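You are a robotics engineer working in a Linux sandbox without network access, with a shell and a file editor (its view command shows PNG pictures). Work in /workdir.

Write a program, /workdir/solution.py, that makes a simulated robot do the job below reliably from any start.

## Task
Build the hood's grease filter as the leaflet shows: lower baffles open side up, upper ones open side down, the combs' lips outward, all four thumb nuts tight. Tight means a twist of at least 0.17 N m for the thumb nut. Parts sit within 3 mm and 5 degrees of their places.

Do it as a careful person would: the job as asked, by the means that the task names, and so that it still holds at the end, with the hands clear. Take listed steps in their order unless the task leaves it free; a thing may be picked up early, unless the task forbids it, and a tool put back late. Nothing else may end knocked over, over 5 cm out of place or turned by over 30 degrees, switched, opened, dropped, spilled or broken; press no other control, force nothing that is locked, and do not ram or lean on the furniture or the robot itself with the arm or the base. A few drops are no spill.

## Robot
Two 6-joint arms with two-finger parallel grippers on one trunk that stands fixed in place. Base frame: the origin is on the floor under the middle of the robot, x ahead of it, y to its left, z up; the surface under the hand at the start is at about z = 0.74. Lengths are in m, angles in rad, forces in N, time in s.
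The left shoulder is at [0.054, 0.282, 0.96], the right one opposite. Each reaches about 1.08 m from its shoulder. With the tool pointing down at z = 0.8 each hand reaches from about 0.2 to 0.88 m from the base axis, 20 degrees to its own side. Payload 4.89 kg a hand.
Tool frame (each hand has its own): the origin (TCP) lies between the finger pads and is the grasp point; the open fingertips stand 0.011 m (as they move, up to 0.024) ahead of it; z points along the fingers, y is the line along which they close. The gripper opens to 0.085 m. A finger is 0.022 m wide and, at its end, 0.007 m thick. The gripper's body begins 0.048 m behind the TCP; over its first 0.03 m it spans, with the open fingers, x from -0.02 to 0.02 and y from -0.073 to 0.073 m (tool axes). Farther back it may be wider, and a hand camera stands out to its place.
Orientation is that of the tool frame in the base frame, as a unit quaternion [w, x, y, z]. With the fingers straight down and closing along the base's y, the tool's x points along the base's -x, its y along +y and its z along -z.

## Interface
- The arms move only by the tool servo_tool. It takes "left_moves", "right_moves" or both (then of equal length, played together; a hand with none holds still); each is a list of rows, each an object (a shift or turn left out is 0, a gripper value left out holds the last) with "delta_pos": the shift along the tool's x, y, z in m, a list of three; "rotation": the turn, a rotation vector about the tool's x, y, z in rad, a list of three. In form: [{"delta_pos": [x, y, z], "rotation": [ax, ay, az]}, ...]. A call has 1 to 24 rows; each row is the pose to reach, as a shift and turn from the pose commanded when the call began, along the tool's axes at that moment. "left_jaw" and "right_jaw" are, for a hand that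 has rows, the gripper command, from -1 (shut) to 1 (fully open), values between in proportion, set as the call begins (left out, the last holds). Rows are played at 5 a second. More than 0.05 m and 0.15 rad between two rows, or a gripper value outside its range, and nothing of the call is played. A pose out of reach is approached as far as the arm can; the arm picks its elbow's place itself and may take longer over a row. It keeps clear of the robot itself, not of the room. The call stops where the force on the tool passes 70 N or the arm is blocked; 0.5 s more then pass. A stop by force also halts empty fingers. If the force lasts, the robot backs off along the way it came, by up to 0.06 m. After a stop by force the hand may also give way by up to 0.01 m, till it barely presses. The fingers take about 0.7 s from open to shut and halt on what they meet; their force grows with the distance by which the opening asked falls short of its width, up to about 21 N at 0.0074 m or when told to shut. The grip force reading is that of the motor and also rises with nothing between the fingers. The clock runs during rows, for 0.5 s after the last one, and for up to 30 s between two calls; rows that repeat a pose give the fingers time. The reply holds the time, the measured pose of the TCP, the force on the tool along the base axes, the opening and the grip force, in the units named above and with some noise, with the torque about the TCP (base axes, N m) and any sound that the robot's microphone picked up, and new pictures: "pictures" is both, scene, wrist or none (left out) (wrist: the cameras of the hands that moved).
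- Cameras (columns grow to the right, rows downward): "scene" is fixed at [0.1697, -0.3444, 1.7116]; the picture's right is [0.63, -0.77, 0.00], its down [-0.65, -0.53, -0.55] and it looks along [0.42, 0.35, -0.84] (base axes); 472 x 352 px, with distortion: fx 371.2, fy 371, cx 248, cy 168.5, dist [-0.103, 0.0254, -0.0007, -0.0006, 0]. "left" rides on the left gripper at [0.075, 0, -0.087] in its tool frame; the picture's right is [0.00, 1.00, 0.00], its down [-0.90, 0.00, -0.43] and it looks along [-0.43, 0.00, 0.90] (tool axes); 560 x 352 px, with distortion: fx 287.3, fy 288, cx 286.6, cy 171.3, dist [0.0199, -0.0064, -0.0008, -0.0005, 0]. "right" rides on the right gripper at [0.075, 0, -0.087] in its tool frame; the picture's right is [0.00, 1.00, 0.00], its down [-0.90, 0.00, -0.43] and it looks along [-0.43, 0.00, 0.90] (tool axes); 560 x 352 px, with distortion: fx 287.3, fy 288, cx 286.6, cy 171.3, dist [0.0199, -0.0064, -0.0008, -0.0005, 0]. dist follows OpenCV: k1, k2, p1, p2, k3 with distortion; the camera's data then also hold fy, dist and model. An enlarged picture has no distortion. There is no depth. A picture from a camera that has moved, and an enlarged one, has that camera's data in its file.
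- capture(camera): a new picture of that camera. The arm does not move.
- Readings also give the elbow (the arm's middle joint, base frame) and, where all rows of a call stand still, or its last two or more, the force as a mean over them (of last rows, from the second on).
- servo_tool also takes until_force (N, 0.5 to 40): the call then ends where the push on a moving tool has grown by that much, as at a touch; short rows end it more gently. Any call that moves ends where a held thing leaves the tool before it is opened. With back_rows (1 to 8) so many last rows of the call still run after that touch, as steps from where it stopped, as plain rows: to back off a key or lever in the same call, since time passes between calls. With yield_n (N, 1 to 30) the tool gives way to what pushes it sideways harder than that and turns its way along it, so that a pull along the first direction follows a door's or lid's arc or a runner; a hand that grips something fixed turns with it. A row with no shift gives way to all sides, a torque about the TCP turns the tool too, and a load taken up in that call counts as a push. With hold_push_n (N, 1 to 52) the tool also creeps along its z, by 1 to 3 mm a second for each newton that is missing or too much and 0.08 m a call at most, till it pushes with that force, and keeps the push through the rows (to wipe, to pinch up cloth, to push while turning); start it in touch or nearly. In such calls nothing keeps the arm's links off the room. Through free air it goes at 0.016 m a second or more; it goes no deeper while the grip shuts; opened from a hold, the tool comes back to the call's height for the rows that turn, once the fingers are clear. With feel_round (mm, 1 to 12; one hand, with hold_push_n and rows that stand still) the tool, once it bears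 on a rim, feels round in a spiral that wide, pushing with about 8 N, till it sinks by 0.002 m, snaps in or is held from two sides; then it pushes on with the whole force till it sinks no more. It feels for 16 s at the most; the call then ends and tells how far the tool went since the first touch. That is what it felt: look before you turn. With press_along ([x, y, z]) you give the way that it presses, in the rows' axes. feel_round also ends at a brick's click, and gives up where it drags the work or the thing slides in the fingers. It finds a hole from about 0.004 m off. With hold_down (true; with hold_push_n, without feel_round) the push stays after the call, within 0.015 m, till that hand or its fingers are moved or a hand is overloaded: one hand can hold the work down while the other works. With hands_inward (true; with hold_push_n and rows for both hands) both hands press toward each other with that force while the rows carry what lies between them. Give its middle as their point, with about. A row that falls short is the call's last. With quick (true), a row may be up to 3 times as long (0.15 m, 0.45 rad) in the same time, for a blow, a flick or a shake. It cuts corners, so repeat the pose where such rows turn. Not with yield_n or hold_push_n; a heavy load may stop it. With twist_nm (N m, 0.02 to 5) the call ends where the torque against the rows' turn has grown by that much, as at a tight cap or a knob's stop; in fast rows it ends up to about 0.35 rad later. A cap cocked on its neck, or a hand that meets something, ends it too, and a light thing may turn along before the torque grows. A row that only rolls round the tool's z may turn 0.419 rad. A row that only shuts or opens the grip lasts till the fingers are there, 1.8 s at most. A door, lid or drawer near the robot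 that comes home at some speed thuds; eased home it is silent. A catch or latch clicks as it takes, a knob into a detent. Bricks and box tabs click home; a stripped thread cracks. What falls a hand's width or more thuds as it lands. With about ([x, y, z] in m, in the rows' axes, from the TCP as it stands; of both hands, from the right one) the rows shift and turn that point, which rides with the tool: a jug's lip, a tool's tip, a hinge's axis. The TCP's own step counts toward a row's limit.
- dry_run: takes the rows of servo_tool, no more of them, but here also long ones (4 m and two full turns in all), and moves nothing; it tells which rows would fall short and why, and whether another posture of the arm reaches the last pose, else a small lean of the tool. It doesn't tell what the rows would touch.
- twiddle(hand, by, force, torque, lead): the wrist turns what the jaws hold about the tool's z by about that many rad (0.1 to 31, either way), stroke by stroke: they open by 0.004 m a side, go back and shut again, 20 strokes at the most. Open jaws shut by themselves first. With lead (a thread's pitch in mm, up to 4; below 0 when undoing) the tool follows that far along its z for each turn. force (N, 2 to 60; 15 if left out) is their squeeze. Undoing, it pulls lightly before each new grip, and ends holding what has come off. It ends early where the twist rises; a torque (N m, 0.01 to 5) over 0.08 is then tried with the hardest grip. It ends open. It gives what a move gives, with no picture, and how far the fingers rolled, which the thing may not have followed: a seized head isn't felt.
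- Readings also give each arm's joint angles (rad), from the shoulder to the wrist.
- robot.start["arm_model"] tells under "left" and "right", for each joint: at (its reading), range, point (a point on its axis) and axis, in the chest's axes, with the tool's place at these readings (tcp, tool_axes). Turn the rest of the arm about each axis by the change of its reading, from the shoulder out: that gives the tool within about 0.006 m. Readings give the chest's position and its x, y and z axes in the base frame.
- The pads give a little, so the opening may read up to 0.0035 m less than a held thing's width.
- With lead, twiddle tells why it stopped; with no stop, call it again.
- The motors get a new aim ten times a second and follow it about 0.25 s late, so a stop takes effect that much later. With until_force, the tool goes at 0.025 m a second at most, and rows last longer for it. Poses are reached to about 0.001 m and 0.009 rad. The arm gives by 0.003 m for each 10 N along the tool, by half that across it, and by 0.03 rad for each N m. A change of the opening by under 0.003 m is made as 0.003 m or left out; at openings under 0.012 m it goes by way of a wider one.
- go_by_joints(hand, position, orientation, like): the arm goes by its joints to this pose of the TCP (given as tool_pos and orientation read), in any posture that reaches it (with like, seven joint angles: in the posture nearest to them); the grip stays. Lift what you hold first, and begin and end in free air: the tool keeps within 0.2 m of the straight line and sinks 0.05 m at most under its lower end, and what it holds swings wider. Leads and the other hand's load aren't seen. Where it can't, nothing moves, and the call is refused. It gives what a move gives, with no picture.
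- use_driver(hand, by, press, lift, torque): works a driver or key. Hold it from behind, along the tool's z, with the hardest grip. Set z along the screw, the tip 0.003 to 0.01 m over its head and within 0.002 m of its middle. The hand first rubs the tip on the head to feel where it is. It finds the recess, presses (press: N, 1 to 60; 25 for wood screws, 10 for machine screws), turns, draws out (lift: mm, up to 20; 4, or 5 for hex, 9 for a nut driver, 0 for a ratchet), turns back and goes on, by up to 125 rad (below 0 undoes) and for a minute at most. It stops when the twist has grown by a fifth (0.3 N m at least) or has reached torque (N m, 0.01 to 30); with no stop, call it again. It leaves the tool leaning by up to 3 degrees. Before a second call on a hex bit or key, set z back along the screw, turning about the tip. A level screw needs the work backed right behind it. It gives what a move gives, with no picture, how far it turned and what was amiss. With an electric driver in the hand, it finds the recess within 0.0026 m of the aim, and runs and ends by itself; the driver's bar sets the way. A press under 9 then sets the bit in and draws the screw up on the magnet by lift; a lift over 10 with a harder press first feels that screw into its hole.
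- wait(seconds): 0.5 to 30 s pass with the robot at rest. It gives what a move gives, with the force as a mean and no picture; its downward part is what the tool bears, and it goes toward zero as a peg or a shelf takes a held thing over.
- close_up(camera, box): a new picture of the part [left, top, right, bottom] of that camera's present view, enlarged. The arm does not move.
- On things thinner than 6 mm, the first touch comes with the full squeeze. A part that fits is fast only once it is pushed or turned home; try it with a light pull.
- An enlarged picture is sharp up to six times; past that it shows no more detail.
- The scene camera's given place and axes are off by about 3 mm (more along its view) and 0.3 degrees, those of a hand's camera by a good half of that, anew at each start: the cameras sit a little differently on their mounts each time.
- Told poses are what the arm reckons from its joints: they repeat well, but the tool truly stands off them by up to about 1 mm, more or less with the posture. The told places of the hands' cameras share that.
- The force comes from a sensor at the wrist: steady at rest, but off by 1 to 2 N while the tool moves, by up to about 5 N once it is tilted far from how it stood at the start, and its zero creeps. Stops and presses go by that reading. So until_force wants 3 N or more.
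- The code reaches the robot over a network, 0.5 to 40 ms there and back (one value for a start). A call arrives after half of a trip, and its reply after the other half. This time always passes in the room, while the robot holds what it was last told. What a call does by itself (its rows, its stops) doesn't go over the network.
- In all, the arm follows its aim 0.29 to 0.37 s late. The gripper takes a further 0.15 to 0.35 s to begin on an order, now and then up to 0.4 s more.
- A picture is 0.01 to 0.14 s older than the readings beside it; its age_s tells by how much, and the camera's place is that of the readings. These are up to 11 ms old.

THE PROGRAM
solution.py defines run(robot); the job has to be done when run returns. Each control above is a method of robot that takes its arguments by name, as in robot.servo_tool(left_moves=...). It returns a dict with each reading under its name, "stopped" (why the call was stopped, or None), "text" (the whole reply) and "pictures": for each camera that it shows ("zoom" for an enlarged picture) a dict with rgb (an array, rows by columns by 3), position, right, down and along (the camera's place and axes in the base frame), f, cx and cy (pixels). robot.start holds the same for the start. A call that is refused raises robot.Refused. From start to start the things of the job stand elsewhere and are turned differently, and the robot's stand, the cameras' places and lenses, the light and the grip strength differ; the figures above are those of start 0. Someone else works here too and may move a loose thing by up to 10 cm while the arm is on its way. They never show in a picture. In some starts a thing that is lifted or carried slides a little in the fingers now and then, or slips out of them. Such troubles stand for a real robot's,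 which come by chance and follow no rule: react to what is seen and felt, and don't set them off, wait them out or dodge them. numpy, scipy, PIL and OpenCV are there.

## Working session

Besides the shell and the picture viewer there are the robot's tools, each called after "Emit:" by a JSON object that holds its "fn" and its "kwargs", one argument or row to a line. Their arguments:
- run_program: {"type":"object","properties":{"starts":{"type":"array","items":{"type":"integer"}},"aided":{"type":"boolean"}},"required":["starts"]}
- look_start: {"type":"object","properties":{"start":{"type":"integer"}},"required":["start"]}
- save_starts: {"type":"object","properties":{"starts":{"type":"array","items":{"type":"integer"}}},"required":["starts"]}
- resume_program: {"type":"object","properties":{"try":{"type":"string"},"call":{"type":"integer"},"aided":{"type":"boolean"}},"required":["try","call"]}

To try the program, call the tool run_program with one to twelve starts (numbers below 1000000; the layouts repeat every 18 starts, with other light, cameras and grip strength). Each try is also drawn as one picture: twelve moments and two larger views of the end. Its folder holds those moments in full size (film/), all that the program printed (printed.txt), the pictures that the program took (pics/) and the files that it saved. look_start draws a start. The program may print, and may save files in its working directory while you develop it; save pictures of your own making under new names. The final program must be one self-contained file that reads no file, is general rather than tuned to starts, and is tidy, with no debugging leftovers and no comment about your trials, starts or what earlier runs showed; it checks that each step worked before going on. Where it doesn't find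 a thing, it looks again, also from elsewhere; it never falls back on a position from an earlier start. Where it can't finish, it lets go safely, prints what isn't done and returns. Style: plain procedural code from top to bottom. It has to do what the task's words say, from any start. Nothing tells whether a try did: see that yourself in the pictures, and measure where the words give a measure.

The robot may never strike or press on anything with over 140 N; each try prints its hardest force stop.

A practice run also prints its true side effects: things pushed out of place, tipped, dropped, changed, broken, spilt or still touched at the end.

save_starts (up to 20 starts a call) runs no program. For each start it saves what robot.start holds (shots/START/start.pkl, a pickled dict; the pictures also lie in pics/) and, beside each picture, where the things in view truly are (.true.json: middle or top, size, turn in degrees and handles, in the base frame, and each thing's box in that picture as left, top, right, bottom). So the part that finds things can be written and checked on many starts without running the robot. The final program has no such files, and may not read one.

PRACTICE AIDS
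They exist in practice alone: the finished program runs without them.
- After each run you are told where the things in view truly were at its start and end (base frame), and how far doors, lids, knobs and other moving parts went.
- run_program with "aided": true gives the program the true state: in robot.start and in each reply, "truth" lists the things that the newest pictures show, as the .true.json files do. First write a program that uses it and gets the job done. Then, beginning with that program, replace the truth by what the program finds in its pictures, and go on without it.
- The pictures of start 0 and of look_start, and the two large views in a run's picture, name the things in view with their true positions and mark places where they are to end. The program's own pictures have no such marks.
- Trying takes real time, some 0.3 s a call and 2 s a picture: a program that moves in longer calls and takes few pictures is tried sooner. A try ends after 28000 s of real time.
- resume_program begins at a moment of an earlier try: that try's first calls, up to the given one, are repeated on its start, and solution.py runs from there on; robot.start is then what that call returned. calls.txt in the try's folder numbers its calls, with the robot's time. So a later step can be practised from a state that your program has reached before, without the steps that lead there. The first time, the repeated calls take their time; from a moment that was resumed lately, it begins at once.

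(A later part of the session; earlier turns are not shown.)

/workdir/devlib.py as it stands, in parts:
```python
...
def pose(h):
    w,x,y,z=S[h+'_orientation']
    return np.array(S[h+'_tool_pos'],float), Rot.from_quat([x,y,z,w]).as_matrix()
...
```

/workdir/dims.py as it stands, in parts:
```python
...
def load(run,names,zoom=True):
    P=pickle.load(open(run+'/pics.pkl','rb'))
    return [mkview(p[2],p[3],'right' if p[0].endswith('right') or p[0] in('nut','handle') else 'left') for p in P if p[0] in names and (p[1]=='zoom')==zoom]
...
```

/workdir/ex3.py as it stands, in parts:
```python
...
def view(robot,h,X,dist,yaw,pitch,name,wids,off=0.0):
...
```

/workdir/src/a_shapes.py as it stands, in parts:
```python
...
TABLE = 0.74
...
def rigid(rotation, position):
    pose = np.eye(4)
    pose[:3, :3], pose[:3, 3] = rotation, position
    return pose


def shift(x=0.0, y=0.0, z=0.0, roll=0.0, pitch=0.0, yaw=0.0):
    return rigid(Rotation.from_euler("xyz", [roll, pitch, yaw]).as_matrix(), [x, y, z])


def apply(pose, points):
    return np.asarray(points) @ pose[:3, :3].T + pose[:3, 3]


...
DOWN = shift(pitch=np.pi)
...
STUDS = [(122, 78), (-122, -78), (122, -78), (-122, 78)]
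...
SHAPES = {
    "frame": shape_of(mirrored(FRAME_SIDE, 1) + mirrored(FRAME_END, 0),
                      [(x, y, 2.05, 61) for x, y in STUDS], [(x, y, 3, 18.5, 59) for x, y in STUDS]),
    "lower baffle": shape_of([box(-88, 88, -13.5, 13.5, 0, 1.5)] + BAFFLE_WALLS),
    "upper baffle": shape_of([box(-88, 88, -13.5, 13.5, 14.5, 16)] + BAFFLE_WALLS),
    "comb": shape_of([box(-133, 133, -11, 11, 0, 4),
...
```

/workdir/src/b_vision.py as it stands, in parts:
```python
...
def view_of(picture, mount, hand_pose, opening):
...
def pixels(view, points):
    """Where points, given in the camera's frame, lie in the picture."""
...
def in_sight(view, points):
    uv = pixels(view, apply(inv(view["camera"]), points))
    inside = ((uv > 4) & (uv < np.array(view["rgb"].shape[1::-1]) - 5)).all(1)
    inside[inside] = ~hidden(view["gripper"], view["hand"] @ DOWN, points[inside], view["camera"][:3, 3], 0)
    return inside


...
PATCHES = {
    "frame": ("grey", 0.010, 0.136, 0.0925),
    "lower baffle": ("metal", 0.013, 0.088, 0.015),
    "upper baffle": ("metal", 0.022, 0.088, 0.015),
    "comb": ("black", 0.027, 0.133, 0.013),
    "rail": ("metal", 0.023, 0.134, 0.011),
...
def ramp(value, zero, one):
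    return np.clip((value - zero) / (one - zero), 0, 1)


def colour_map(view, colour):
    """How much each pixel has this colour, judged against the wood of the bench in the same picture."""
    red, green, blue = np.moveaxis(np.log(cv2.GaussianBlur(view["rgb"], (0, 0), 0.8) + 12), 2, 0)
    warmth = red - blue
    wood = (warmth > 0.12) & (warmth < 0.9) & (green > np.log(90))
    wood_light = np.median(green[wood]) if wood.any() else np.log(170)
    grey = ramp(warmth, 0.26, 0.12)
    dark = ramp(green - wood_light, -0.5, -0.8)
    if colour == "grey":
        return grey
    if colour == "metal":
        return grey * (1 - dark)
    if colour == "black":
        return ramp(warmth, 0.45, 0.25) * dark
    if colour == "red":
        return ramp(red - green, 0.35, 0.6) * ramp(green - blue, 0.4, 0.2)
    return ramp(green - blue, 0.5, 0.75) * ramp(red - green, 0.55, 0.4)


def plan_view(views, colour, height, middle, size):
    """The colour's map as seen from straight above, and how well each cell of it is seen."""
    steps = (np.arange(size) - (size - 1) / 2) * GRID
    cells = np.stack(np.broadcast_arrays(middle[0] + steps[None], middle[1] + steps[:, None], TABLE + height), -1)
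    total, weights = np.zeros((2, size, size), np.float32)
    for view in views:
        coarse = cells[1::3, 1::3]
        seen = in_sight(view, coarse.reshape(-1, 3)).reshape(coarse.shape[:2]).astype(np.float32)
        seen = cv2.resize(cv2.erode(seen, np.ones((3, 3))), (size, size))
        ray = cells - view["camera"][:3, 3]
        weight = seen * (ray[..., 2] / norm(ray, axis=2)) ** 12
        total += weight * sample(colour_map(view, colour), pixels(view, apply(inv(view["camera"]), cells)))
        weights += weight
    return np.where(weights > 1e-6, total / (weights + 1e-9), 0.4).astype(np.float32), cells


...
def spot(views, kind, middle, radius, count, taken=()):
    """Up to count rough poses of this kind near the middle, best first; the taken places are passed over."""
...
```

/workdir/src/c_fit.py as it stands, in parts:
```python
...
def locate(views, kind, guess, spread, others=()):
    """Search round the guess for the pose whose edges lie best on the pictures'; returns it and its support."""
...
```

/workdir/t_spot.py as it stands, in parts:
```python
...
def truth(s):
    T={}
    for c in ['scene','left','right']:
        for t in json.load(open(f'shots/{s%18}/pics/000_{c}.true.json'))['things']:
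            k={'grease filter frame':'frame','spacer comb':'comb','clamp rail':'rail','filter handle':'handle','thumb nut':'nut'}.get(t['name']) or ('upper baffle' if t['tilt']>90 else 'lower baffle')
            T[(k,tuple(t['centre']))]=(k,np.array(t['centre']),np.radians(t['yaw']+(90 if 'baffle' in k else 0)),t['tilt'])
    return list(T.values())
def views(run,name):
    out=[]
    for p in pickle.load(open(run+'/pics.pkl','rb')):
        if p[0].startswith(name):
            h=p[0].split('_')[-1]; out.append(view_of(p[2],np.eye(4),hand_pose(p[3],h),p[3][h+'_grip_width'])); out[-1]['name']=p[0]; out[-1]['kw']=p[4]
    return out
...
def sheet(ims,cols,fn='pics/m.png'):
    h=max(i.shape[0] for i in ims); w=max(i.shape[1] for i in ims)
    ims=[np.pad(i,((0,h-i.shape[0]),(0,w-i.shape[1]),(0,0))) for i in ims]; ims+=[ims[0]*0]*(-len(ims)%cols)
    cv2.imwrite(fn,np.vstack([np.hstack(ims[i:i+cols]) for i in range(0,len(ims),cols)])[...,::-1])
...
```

View /workdir/pics/m.png

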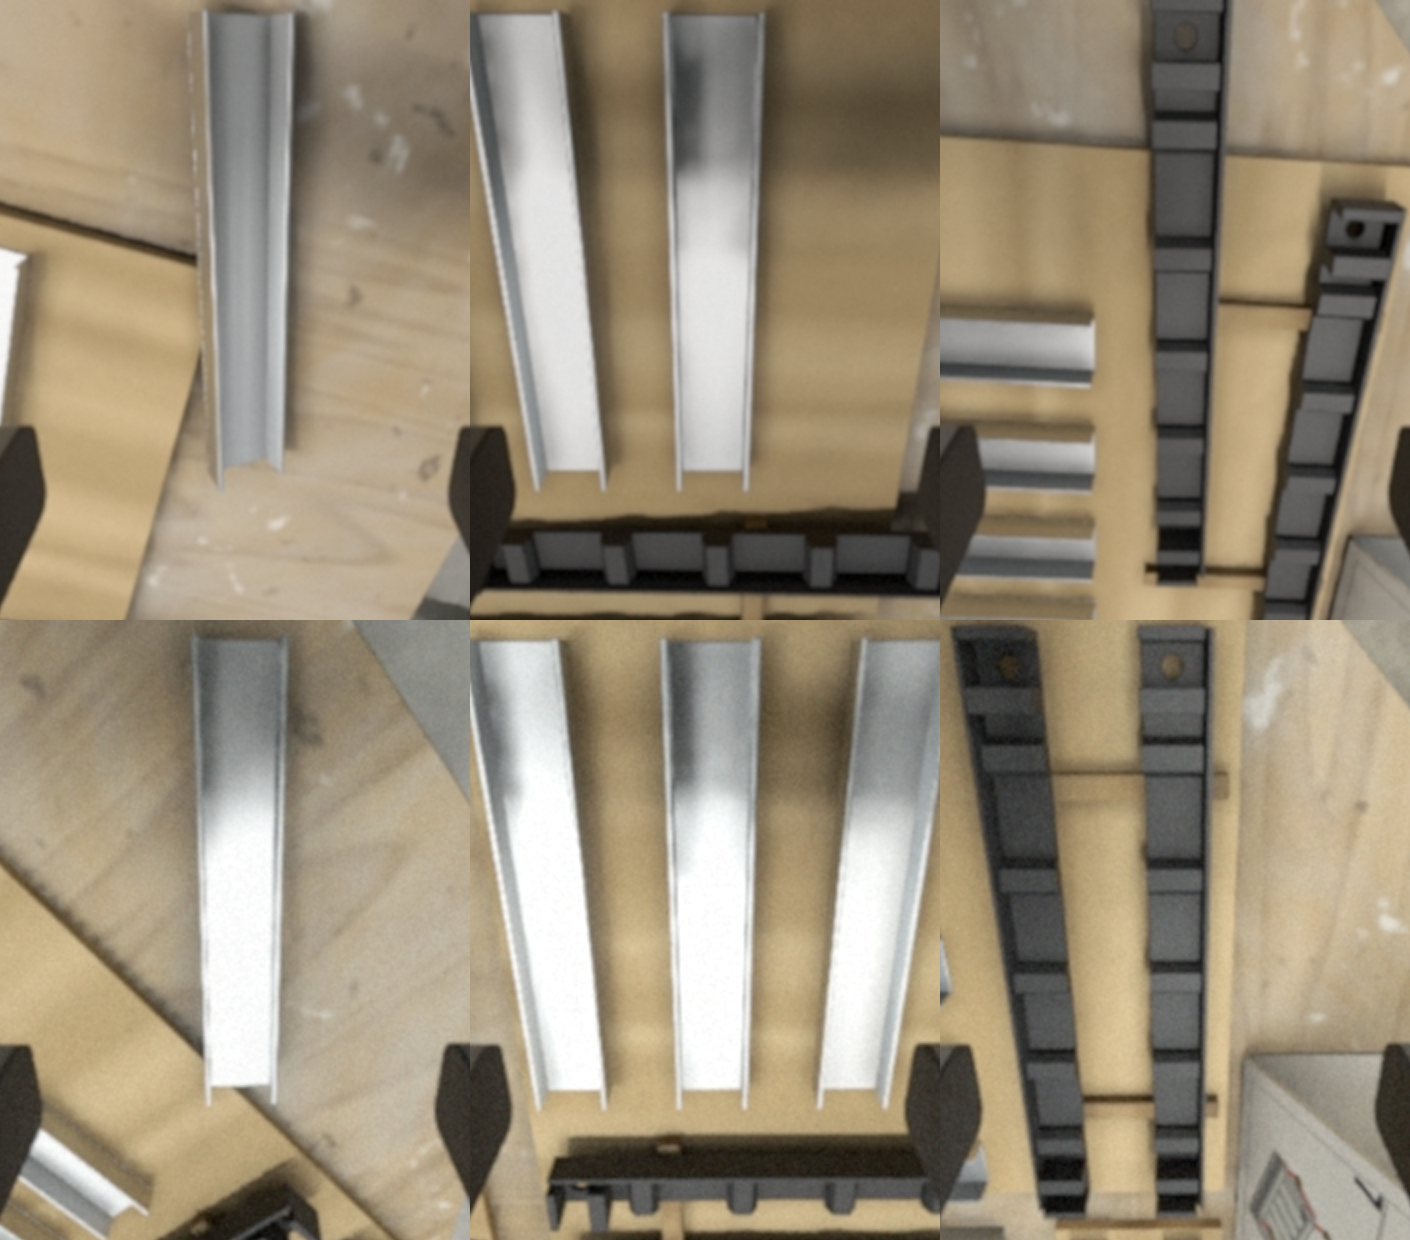

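```bash
cd /workdir && python3 - <<'E'
s=open('/workdir/src/b_vision.py').read()
a=s.index('def colour_map'); b=s.index('def plan_view')
s=s[:a]+'''def colour_map(view, colour):
    """How much each pixel has this colour, judged against the wood of the bench in the same picture."""
    red, green, blue = np.moveaxis(np.log(cv2.GaussianBlur(view["rgb"], (0, 0), 0.8) + 12), 2, 0)
    lit = green >= np.median(green) - 0.3
    wood = lit & (red - blue >= np.percentile((red - blue)[lit], 35))
    redder, yellower, lighter = (tint - np.percentile(tint[wood], 35) for tint in (red - green, green - blue, green))
    grey = ramp(redder + yellower, -0.08, -0.18)
    dark = ramp(lighter, -0.35, -0.6)
    if colour == "grey":
        return grey
    if colour == "metal":
        return grey * (1 - dark)
    if colour == "black":
        return ramp(redder + yellower, 0.1, -0.1) * dark
    if colour == "red":
        return ramp(redder, 0.25, 0.5) * ramp(yellower, 0.2, 0.05)
    glare = ramp(green, np.log(240), np.log(260)) * ramp(lighter, 0.1, 0.2)
    return np.maximum(ramp(yellower, 0.25, 0.5) * ramp(redder, 0.45, 0.3), glare)


'''+s[b:]
open('/workdir/src/b_vision.py','w').write(s)
E
cat > t_find.py <<'E'
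from t_spot import *
import glob,os
from PIL import Image
def jviews(run):
    out=[]
    for f in sorted(glob.glob(run+'/pics/*.json')):
        h=f[:-5].split('_')[-1]
        if h not in('left','right') or '/000_' in f: continue
        p=json.load(open(f)); p['rgb']=np.array(Image.open(f[:-5]+'.png').convert('RGB'))
        told=rigid(np.c_[p['right'],p['down'],p['along']],p['position'])
        cam=rigid(np.array([[0,1,0],[-0.9026,0,-0.4305],[-0.4305,0,0.9026]]).T,[0.075,0,-0.087])
        out.append(view_of(p,np.eye(4),told@inv(cam)@DOWN,0.085))
    return out[:8]
def best_view(views,kind,pose):
    pts=apply(pose,SHAPES[kind]['points'][::7])
    def merit(v):
        ray=pose[:3,3]-v['camera'][:3,3]
        return in_sight(v,pts).mean()*abs(ray[2])/norm(ray)
    return max(views,key=merit)
if __name__=='__main__':
  for run in sys.argv[1:]:
    s=int(run.split('start')[1]); vs=views(run,'survey') if os.path.exists(run+'/pics.pkl') else jviews(run); T=truth(s); print(run)
    taken=[]
    for kind,n in [('frame',1),('rail',2),('comb',2),('handle',2),('lower baffle',9),('nut',4)]:
        t0=time.time(); f=spot(vs,kind,np.array([0.62,0.13]),0.75,n+3,taken)
        line=f'{kind[-6:]:6s}'; res=[]
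        for sc,p in f:
            p[2,3]=TABLE+{'frame':0,'comb':0.014,'rail':0.014}.get(kind,0.006)
            v=best_view(vs,kind,p)
            sp=[.005,.005,.002,.004,.004,.03] if kind=='frame' else [.004,.004,.005,.03,.03,.03]
            q,su=locate([v],kind,p,sp)
            if 'baffle' in kind: q,su=max([(q,su),locate([v],'upper baffle',p,sp)],key=lambda a:a[1])
            c=[(norm(t[1][:2]-q[:2,3]),t) for t in T if t[0][-4:]==kind[-4:]]
            d=1
            if c: d,t=min(c,key=lambda a:a[0])
            line+=f' {sc*100:.0f}/{su*100:.0f}'+(f'' if d<0.008 else f'X({q[0,3]:.2f},{q[1,3]:.2f})')
            res.append((sc+su,q))
        for _,q in sorted(res,key=lambda a:-a[0])[:n]: taken.append((q,PATCHES[kind][2]+0.005,PATCHES[kind][3]+0.005))
        print(line,f'{time.time()-t0:.0f}s')
E
python3 t_find.py runs/008_start{0,14,16} > o1.txt & python3 t_find.py runs/008_start{1,15} runs/009_start4 > o2.txt; wait; cat o1.txt o2.txt
```

```text
runs/008_start0
frame  83/77 35/20X(0.66,-0.23) 28/25X(0.79,0.13) 27/28X(0.65,0.34) 6s
rail   92/69 91/79 37/46X(0.67,0.40) 36/44X(0.67,0.52) 35/42X(0.62,0.63) 5s
comb   56/73 55/75 5s
handle 92/83 90/84 3s
baffle 89/82 85/71 83/76 83/78 82/72 78/76 72/92 55/93 46/81 27/20X(0.38,0.82) 5s
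nut    64/75X(0.59,-0.05) 62/86X(0.63,-0.05) 57/86X(0.67,-0.05) 48/77X(0.75,-0.05) 44/49X(0.74,-0.36) 33/46X(0.74,-0.41) 2s
runs/008_start14
frame  79/63 46/23X(0.71,-0.19) 31/22X(0.71,0.43) 28/23X(1.00,0.18) 5s
rail   90/69 84/56 38/68X(0.85,0.49) 38/37X(0.72,0.55) 37/47X(0.72,0.44) 4s
comb   45/63 36/39X(0.91,0.53) 25/21X(0.85,-0.14) 4s
handle 93/87 88/85 3s
baffle 96/59 93/75 88/78 83/69 81/72 78/82 74/83 67/90 65/89 26/20X(0.98,0.67) 25/15X(1.00,0.69) 5s
nut    68/81X(0.63,-0.01) 67/76X(0.69,-0.01) 64/67X(0.74,-0.01) 58/72X(0.79,-0.01) 39/52X(0.79,-0.31) 27/24X(1.07,0.42) 3s
runs/008_start16
frame  79/71 37/33X(0.60,-0.24) 33/20X(0.73,0.13) 32/33X(0.60,0.38) 5s
rail   94/80 93/87 40/25X(0.50,0.74) 37/44X(0.52,0.60) 34/35X(0.61,0.32) 4s
comb   58/63 52/70 5s
handle 84/77 83/82 4s
baffle 92/70 79/83 78/84 71/82 69/85 66/80 60/74 54/68 41/84 32/43X(1.00,-0.34) 30/25X(0.54,0.75) 29/30X(0.88,-0.14) 6s
nut    55/78X(0.63,-0.05) 44/62X(0.58,-0.05) 38/77X(0.52,-0.06) 30/60X(0.53,-0.36) 2s
runs/008_start1
frame  80/74 29/22X(0.89,-0.44) 27/26X(0.62,-0.34) 6s
rail   56/78 52/84 41/42X(0.61,-0.51) 38/44X(0.60,-0.46) 37/44X(0.60,0.28) 5s
comb   63/78 58/77 32/29X(0.85,-0.44) 4s
handle 92/77 87/78 4s
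baffle 91/83 84/91 73/87 70/78 50/88 44/89X(0.60,0.41) 41/71X(0.60,-0.40) 39/66X(0.60,-0.28) 38/63X(0.60,-0.34) 27/38X(0.77,-0.37) 5s
nut    66/81X(0.65,-0.16) 64/78X(0.59,-0.15) 57/84X(0.70,-0.15) 39/73X(0.50,-0.13) 28/24X(0.70,-0.28) 27/29X(0.70,-0.40) 3s
runs/008_start15
frame  81/76 34/35X(0.60,-0.24) 26/24X(0.61,0.33) 4s
rail   88/84 87/92 39/26X(0.50,0.74) 36/32X(0.54,0.52) 36/50X(0.61,0.32) 5s
comb   58/81 56/77 4s
handle 87/86 81/88 3s
baffle 93/74 88/72 87/81 79/84 71/87 70/87X(0.60,0.45) 68/82 48/91 38/84 28/27X(0.55,0.74) 27/30X(0.88,-0.14) 27/37X(0.84,-0.07) 6s
nut    64/82X(0.58,-0.07) 63/82X(0.64,-0.05) 58/79X(0.54,-0.06) 57/52X(0.52,-0.42) 57/57X(0.53,-0.36) 39/24X(0.88,-0.14) 32/4X(0.92,-0.13) 3s
runs/009_start4
frame  83/68 44/18X(0.65,-0.29) 28/30X(0.98,0.06) 26/25X(0.79,0.08) 5s
rail   92/83 88/69 39/29X(0.63,0.39) 39/41X(0.64,0.49) 36/46X(0.66,-0.35) 4s
comb   64/71 59/73 4s
handle 87/77 86/82 3s
baffle 89/83 84/86 82/78 81/86 80/86 79/77 78/71 78/82 66/89 27/58X(0.97,-0.07) 5s
nut    64/65X(0.61,-0.08) 63/79X(0.57,-0.11) 50/85X(0.73,-0.10) 47/87X(0.67,-0.10) 38/49X(0.74,-0.41) 2s
```

```bash
cd /workdir && cat > t_plan.py <<'E'
from t_find import *
ims=[]
for run in sys.argv[1:]:
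    vs=views(run,'survey') if os.path.exists(run+'/pics.pkl') else jviews(run)
    cm=colour_map
    ch=[]
    for c in range(3):
        colour_map_=lambda v,col:v['rgb'][...,c]
        import t_spot; t_spot.colour_map=colour_map_
        ch.append(t_spot.plan_view(vs,'x',0.018,np.array([0.62,0.13]),720)[0])
    t_spot.colour_map=cm
    f=lambda a:np.ascontiguousarray(np.swapaxes(a,0,1)[::-1,::-1][130:560])
    ims.append(f(np.dstack(ch)).clip(0,255).astype('uint8'))
    ims.append(f(np.dstack([plan_view(vs,c,0.018,np.array([0.62,0.13]),720)[0]*255 for c in('brass','metal','black')])).clip(0,255).astype('uint8'))
sheet(ims,2)
E
python3 t_plan.py runs/008_start{1,16,14}
```

```text
(no output)
```

View /workdir/pics/m.png

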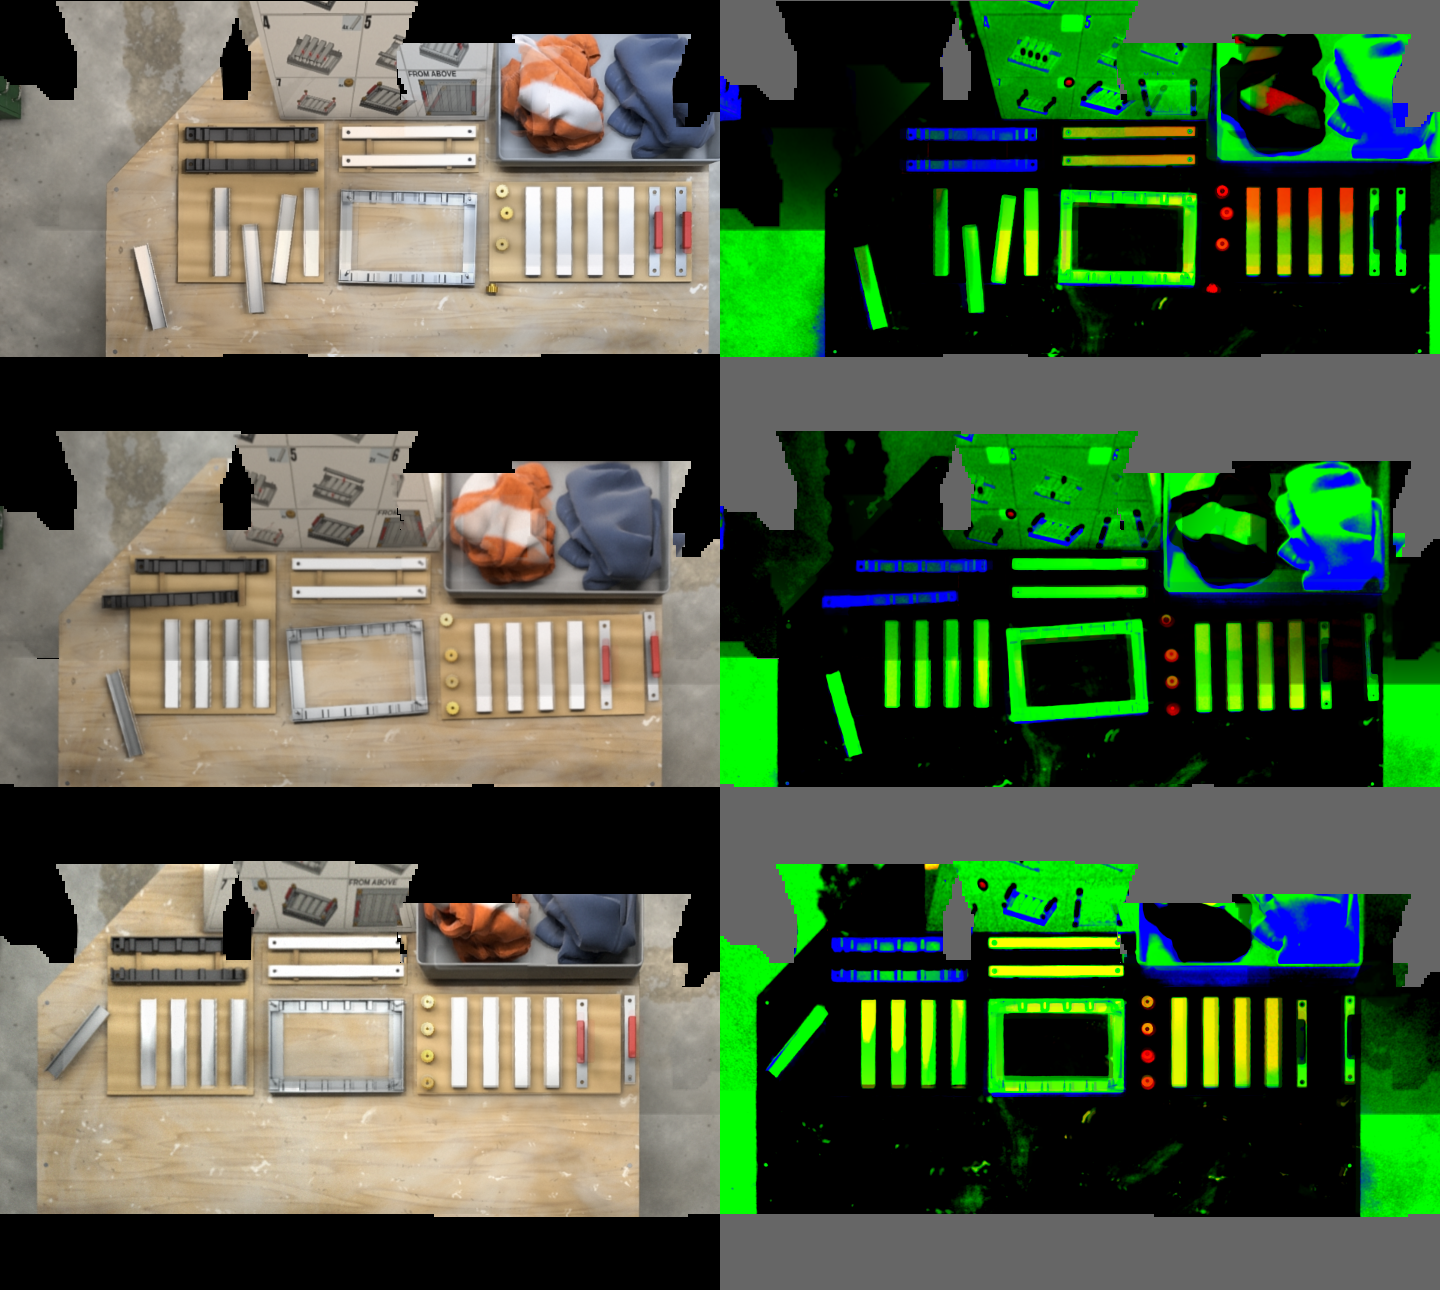

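```bash
cd /workdir && python3 - <<'E'
s=open('/workdir/src/b_vision.py').read()
a=s.index('    if colour == "grey"'); b=s.index('def plan_view')
s=s[:a]+'''    if colour == "metal":
        return np.maximum(grey * ramp(lighter, -1.0, -0.6), ramp(lighter, 0.15, 0.3) * ramp(yellower, 0.1, 0.02))
    if colour == "black":
        return ramp(redder + yellower, 0.1, -0.1) * ramp(lighter, -0.25, -0.5)
    if colour == "red":
        return ramp(redder, 0.25, 0.5) * ramp(yellower, 0.2, 0.05)
    return ramp(yellower + 1.2 * np.maximum(lighter, 0), 0.25, 0.45) * ramp(redder, 0.45, 0.3)


'''+s[b:]
s=s.replace('''    dark = ramp(lighter, -0.35, -0.6)
''','').replace('"frame": ("grey"','"frame": ("metal"')
open('/workdir/src/b_vision.py','w').write(s)
E
python3 - <<'E'
from t_spot import *
d=pickle.load(open('shots/0/start.pkl','rb')); print({k:v for k,v in d['arm_model']['left'].items()} if isinstance(d['arm_model']['left'],dict) else d['arm_model'])
B={'L':np.array([0.06,0.42]),'R':np.array([0.06,-0.42])}
for s in range(18):
    d=pickle.load(open(f'shots/{s}/start.pkl','rb')); T=truth(s)
    fr=[t for t in T if t[0]=='frame']
    line=f"{s} {d['chest position']} "
    if fr:
        f=fr[0]; F=shift(*f[1],yaw=f[2]); line+=f'fr {f[1]} {np.degrees(f[2]):.0f} studs '
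        for h in 'LR': line+=h+'%.2f '%max(norm(apply(F,[x/1000,y/1000,0])[:2]-B[h]) for x,y in STUDS)
    for k in ['rail','comb','lower baffle','upper baffle','handle']:
        c=[min(norm(t[1][:2]-b) for b in B.values()) for t in T if t[0]==k]
        if c: line+=f'{k[:4]} {max(c):.2f} '
    print(line)
E
python3 t_find.py runs/008_start{1,16} > o1.txt & python3 t_find.py runs/008_start{14,15} > o2.txt; wait; cat o1.txt o2.txt
```

```text
{'at': [0.04032, -0.11589, 0.0, 1.84638, 1.73014, 1.5708, 0.04014], 'range': [[-2.96706, 2.96706], [-1.65806, 1.95477], [0.0, 0.0], [0.03491, 2.86234], [-1.15192, 4.76475], [-2.96706, 2.96706], [-3.05433, 3.05433]], 'point': [[0.06, 0.42, 0.0], [0.0544, 0.2821, 0.0], [0.0544, 0.2821, 0.0], [0.0106, 0.415, 0.4221], [0.3973, 0.3994, 0.3598], [0.3922, 0.2725, 0.3598], [0.4921, 0.2684, 0.2598]], 'axis': [[0.0, 0.0, -1.0], [0.0403, 0.9992, 0.0], [0.0, 0.0, 0.0], [0.0403, 0.9992, 0.0], [-0.0403, -0.9992, 0.0], [0.9992, -0.0403, -0.0004], [0.0004, 0.0, 1.0]], 'slides': [False, False, False, False, False, False, False], 'tcp': [0.492, 0.2684, 0.1178], 'tool_axes': [[-1.0, 0.0003, 0.0004], [0.0003, 1.0, 0.0], [-0.0004, 0.0, -1.0]]}
0 [-0.0, -0.0001, 0.9599] fr [0.66  0.13  0.771] -90 studs L0.79 R0.95 rail 0.85 comb 0.79 lowe 0.61 uppe 0.68 hand 0.61 
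1 [0.0001, -0.0002, 0.9598] fr [0.604 0.033 0.771] -92 studs L0.80 R0.85 rail 0.85 comb 0.75 lowe 0.59 uppe 0.59 hand 0.56 
2 [0.0, 0.0001, 0.9599] fr [0.662 0.117 0.771] -170 studs L0.82 R0.95 rail 0.90 comb 0.84 lowe 0.65 uppe 0.70 hand 0.61 
3 [0.0, 0.0001, 0.96] fr [0.58  0.084 0.771] -8 studs L0.76 R0.86 rail 0.87 comb 0.80 lowe 0.61 uppe 0.66 hand 0.61 
4 [-0.0001, 0.0001, 0.9598] fr [0.66  0.08  0.771] -90 studs L0.82 R0.92 rail 0.87 comb 0.80 lowe 0.63 uppe 0.64 hand 0.60 
5 [0.0, -0.0, 0.9599] fr [0.545 0.174 0.771] 8 studs L0.69 R0.91 rail 0.81 comb 0.73 lowe 0.56 uppe 0.61 hand 0.55 
6 [0.0001, -0.0001, 0.9601] fr [0.531 0.143 0.771] -89 studs L0.68 R0.88 rail 0.76 comb 0.70 lowe 0.51 uppe 0.59 hand 0.51 
7 [-0.0, -0.0001, 0.9599] fr [0.492 0.054 0.771] -3 studs L0.71 R0.78 rail 0.78 comb 0.70 lowe 0.53 uppe 0.55 hand 0.49 
8 [0.0001, 0.0, 0.9601] fr [0.536 0.142 0.771] -88 studs L0.69 R0.88 rail 0.76 comb 0.70 lowe 0.56 uppe 0.59 hand 0.51 
9 [-0.0, 0.0001, 0.9598] fr [0.584 0.143 0.771] -90 studs L0.72 R0.91 rail 0.85 comb 0.80 lowe 0.64 uppe 0.67 hand 0.60 
10 [-0.0001, -0.0001, 0.9601] fr [0.588 0.179 0.771] -92 studs L0.70 R0.94 rail 0.79 comb 0.75 lowe 0.60 uppe 0.66 hand 0.55 
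11 [0.0003, 0.0001, 0.96] fr [0.689 0.154 0.771] -87 studs L0.81 R0.99 rail 0.90 comb 0.84 lowe 0.65 uppe 0.71 hand 0.59 
12 [-0.0, 0.0, 0.9599] fr [0.607 0.132 0.771] -90 studs L0.75 R0.92 rail 0.81 comb 0.75 lowe 0.58 uppe 0.63 hand 0.56 
13 [-0.0001, 0.0, 0.9601] fr [0.63  0.135 0.771] -87 studs L0.77 R0.94 rail 0.85 comb 0.80 lowe 0.66 uppe 0.67 hand 0.61 
14 [0.0001, 0.0001, 0.96] fr [0.71  0.18  0.771] -90 studs L0.81 R1.03 rail 0.89 comb 0.85 lowe 0.71 uppe 0.74 hand 0.67 
15 [0.0002, -0.0001, 0.96] fr [0.557 0.142 0.771] 164 studs L0.71 R0.88 rail 0.81 comb 0.75 lowe 0.56 uppe 0.63 hand 0.55 
16 [0.0002, 0.0, 0.9599] fr [0.601 0.135 0.771] -86 studs L0.74 R0.92 rail 0.81 comb 0.75 lowe 0.56 uppe 0.62 hand 0.57 
17 [-0.0001, 0.0, 0.9598] fr [0.548 0.262 0.771] 5 studs L0.66 R0.98 rail 0.78 comb 0.76 lowe 0.64 uppe 0.67 hand 0.57 
runs/008_start1
frame  83/74 50/26X(0.62,-0.34) 30/40X(0.76,0.03) 26/31X(0.61,-0.16) 5s
rail   95/78 94/84 44/61X(0.81,0.33) 43/42X(0.61,-0.51) 40/43X(0.61,-0.46) 4s
comb   74/78 68/77 28/27X(0.87,-0.44) 4s
handle 92/77 87/78 3s
baffle 92/83 92/71 91/83 90/79 87/87 86/89 86/91 78/87 76/89X(0.60,0.41) 32/41X(0.89,-0.27) 25/42X(0.90,-0.39) 25/60X(0.61,-0.49) 5s
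nut    62/81X(0.65,-0.16) 61/84X(0.70,-0.15) 53/78X(0.59,-0.15) 42/73X(0.50,-0.13) 33/29X(0.77,0.49) 3s
runs/008_start16
frame  80/71 49/34X(0.60,-0.24) 36/33X(0.60,0.38) 32/30X(0.75,0.14) 5s
rail   93/80 93/87 42/58X(0.81,0.44) 41/26X(0.48,0.74) 39/48X(0.63,0.45) 4s
comb   68/70 68/63 4s
handle 84/77 83/82 3s
baffle 92/67 84/82 82/83 80/80 80/84 77/85 77/84 74/73 71/90X(0.60,0.39) 30/25X(0.54,0.75) 27/28X(0.88,-0.14) 27/30X(1.01,-0.34) 5s
nut    76/78X(0.52,-0.06) 63/61X(0.58,-0.05) 63/83X(0.70,-0.04) 61/78X(0.63,-0.05) 57/34X(0.98,-0.02) 31/20X(0.78,0.51) 31/25X(0.96,-0.08) 2s
runs/008_start14
frame  81/63 50/23X(0.71,-0.19) 37/22X(0.84,0.18) 34/23X(0.71,0.37) 5s
rail   86/69 82/56 74/67X(0.85,0.49) 50/55X(0.91,0.49) 39/37X(0.72,0.55) 4s
comb   48/43X(0.91,0.51) 4s
handle 93/87 88/85 3s
baffle 95/59 92/75 90/69 86/78 81/72 79/82 76/83 74/91 70/91 64/62X(0.92,0.22) 55/46X(0.91,0.13) 29/43X(0.95,-0.21) 5s
nut    58/76X(0.69,-0.01) 51/81X(0.63,-0.01) 38/67X(0.74,-0.01) 35/49X(0.80,-0.41) 34/72X(0.79,-0.01) 26/52X(0.79,-0.31) 2s
runs/008_start15
frame  81/76 45/35X(0.60,-0.24) 29/26X(0.61,0.32) 4s
rail   91/84 89/92 51/68X(0.81,0.44) 47/76X(0.75,0.44) 39/26X(0.50,0.74) 4s
comb   73/81 70/77 25/21X(0.84,-0.38) 5s
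handle 87/86 81/88 3s
baffle 93/74 92/87X(0.60,0.45) 92/81 89/72 89/87 85/84 84/84 83/82 79/91 28/28X(0.88,-0.14) 28/27X(0.55,0.74) 5s
nut    49/82X(0.64,-0.05) 42/82X(0.58,-0.07) 35/78X(0.54,-0.06) 34/60X(0.68,-0.02) 2s
```

```bash
cd /workdir && cat > t_tab.py <<'E'
from t_spot import *
ims=[]
for s in [0,1,5,7,14,15,17,6]:
    d=pickle.load(open(f'shots/{s}/start.pkl','rb'))
    v=view_of(d['pictures']['scene'],np.eye(4),np.eye(4),0.08)
    X,Y=np.meshgrid(np.arange(1.0,0.1,-0.003),np.arange(0.8,-0.5,-0.003),indexing='ij')
    im=cv2.remap(v['rgb'],pixels(v,apply(inv(v['camera']),np.dstack([X,Y,0*X+0.74]))).astype('float32'),None,cv2.INTER_LINEAR).astype('uint8')
    for x in (0.2,0.3,0.4): im[int((1-x)/0.003),::3]=(255,0,0)
    im[::3,int(0.8/0.003)]=(0,0,255)
    ims.append(im)
sheet(ims,4)
E
python3 t_tab.py
```

```text
(no output)
```

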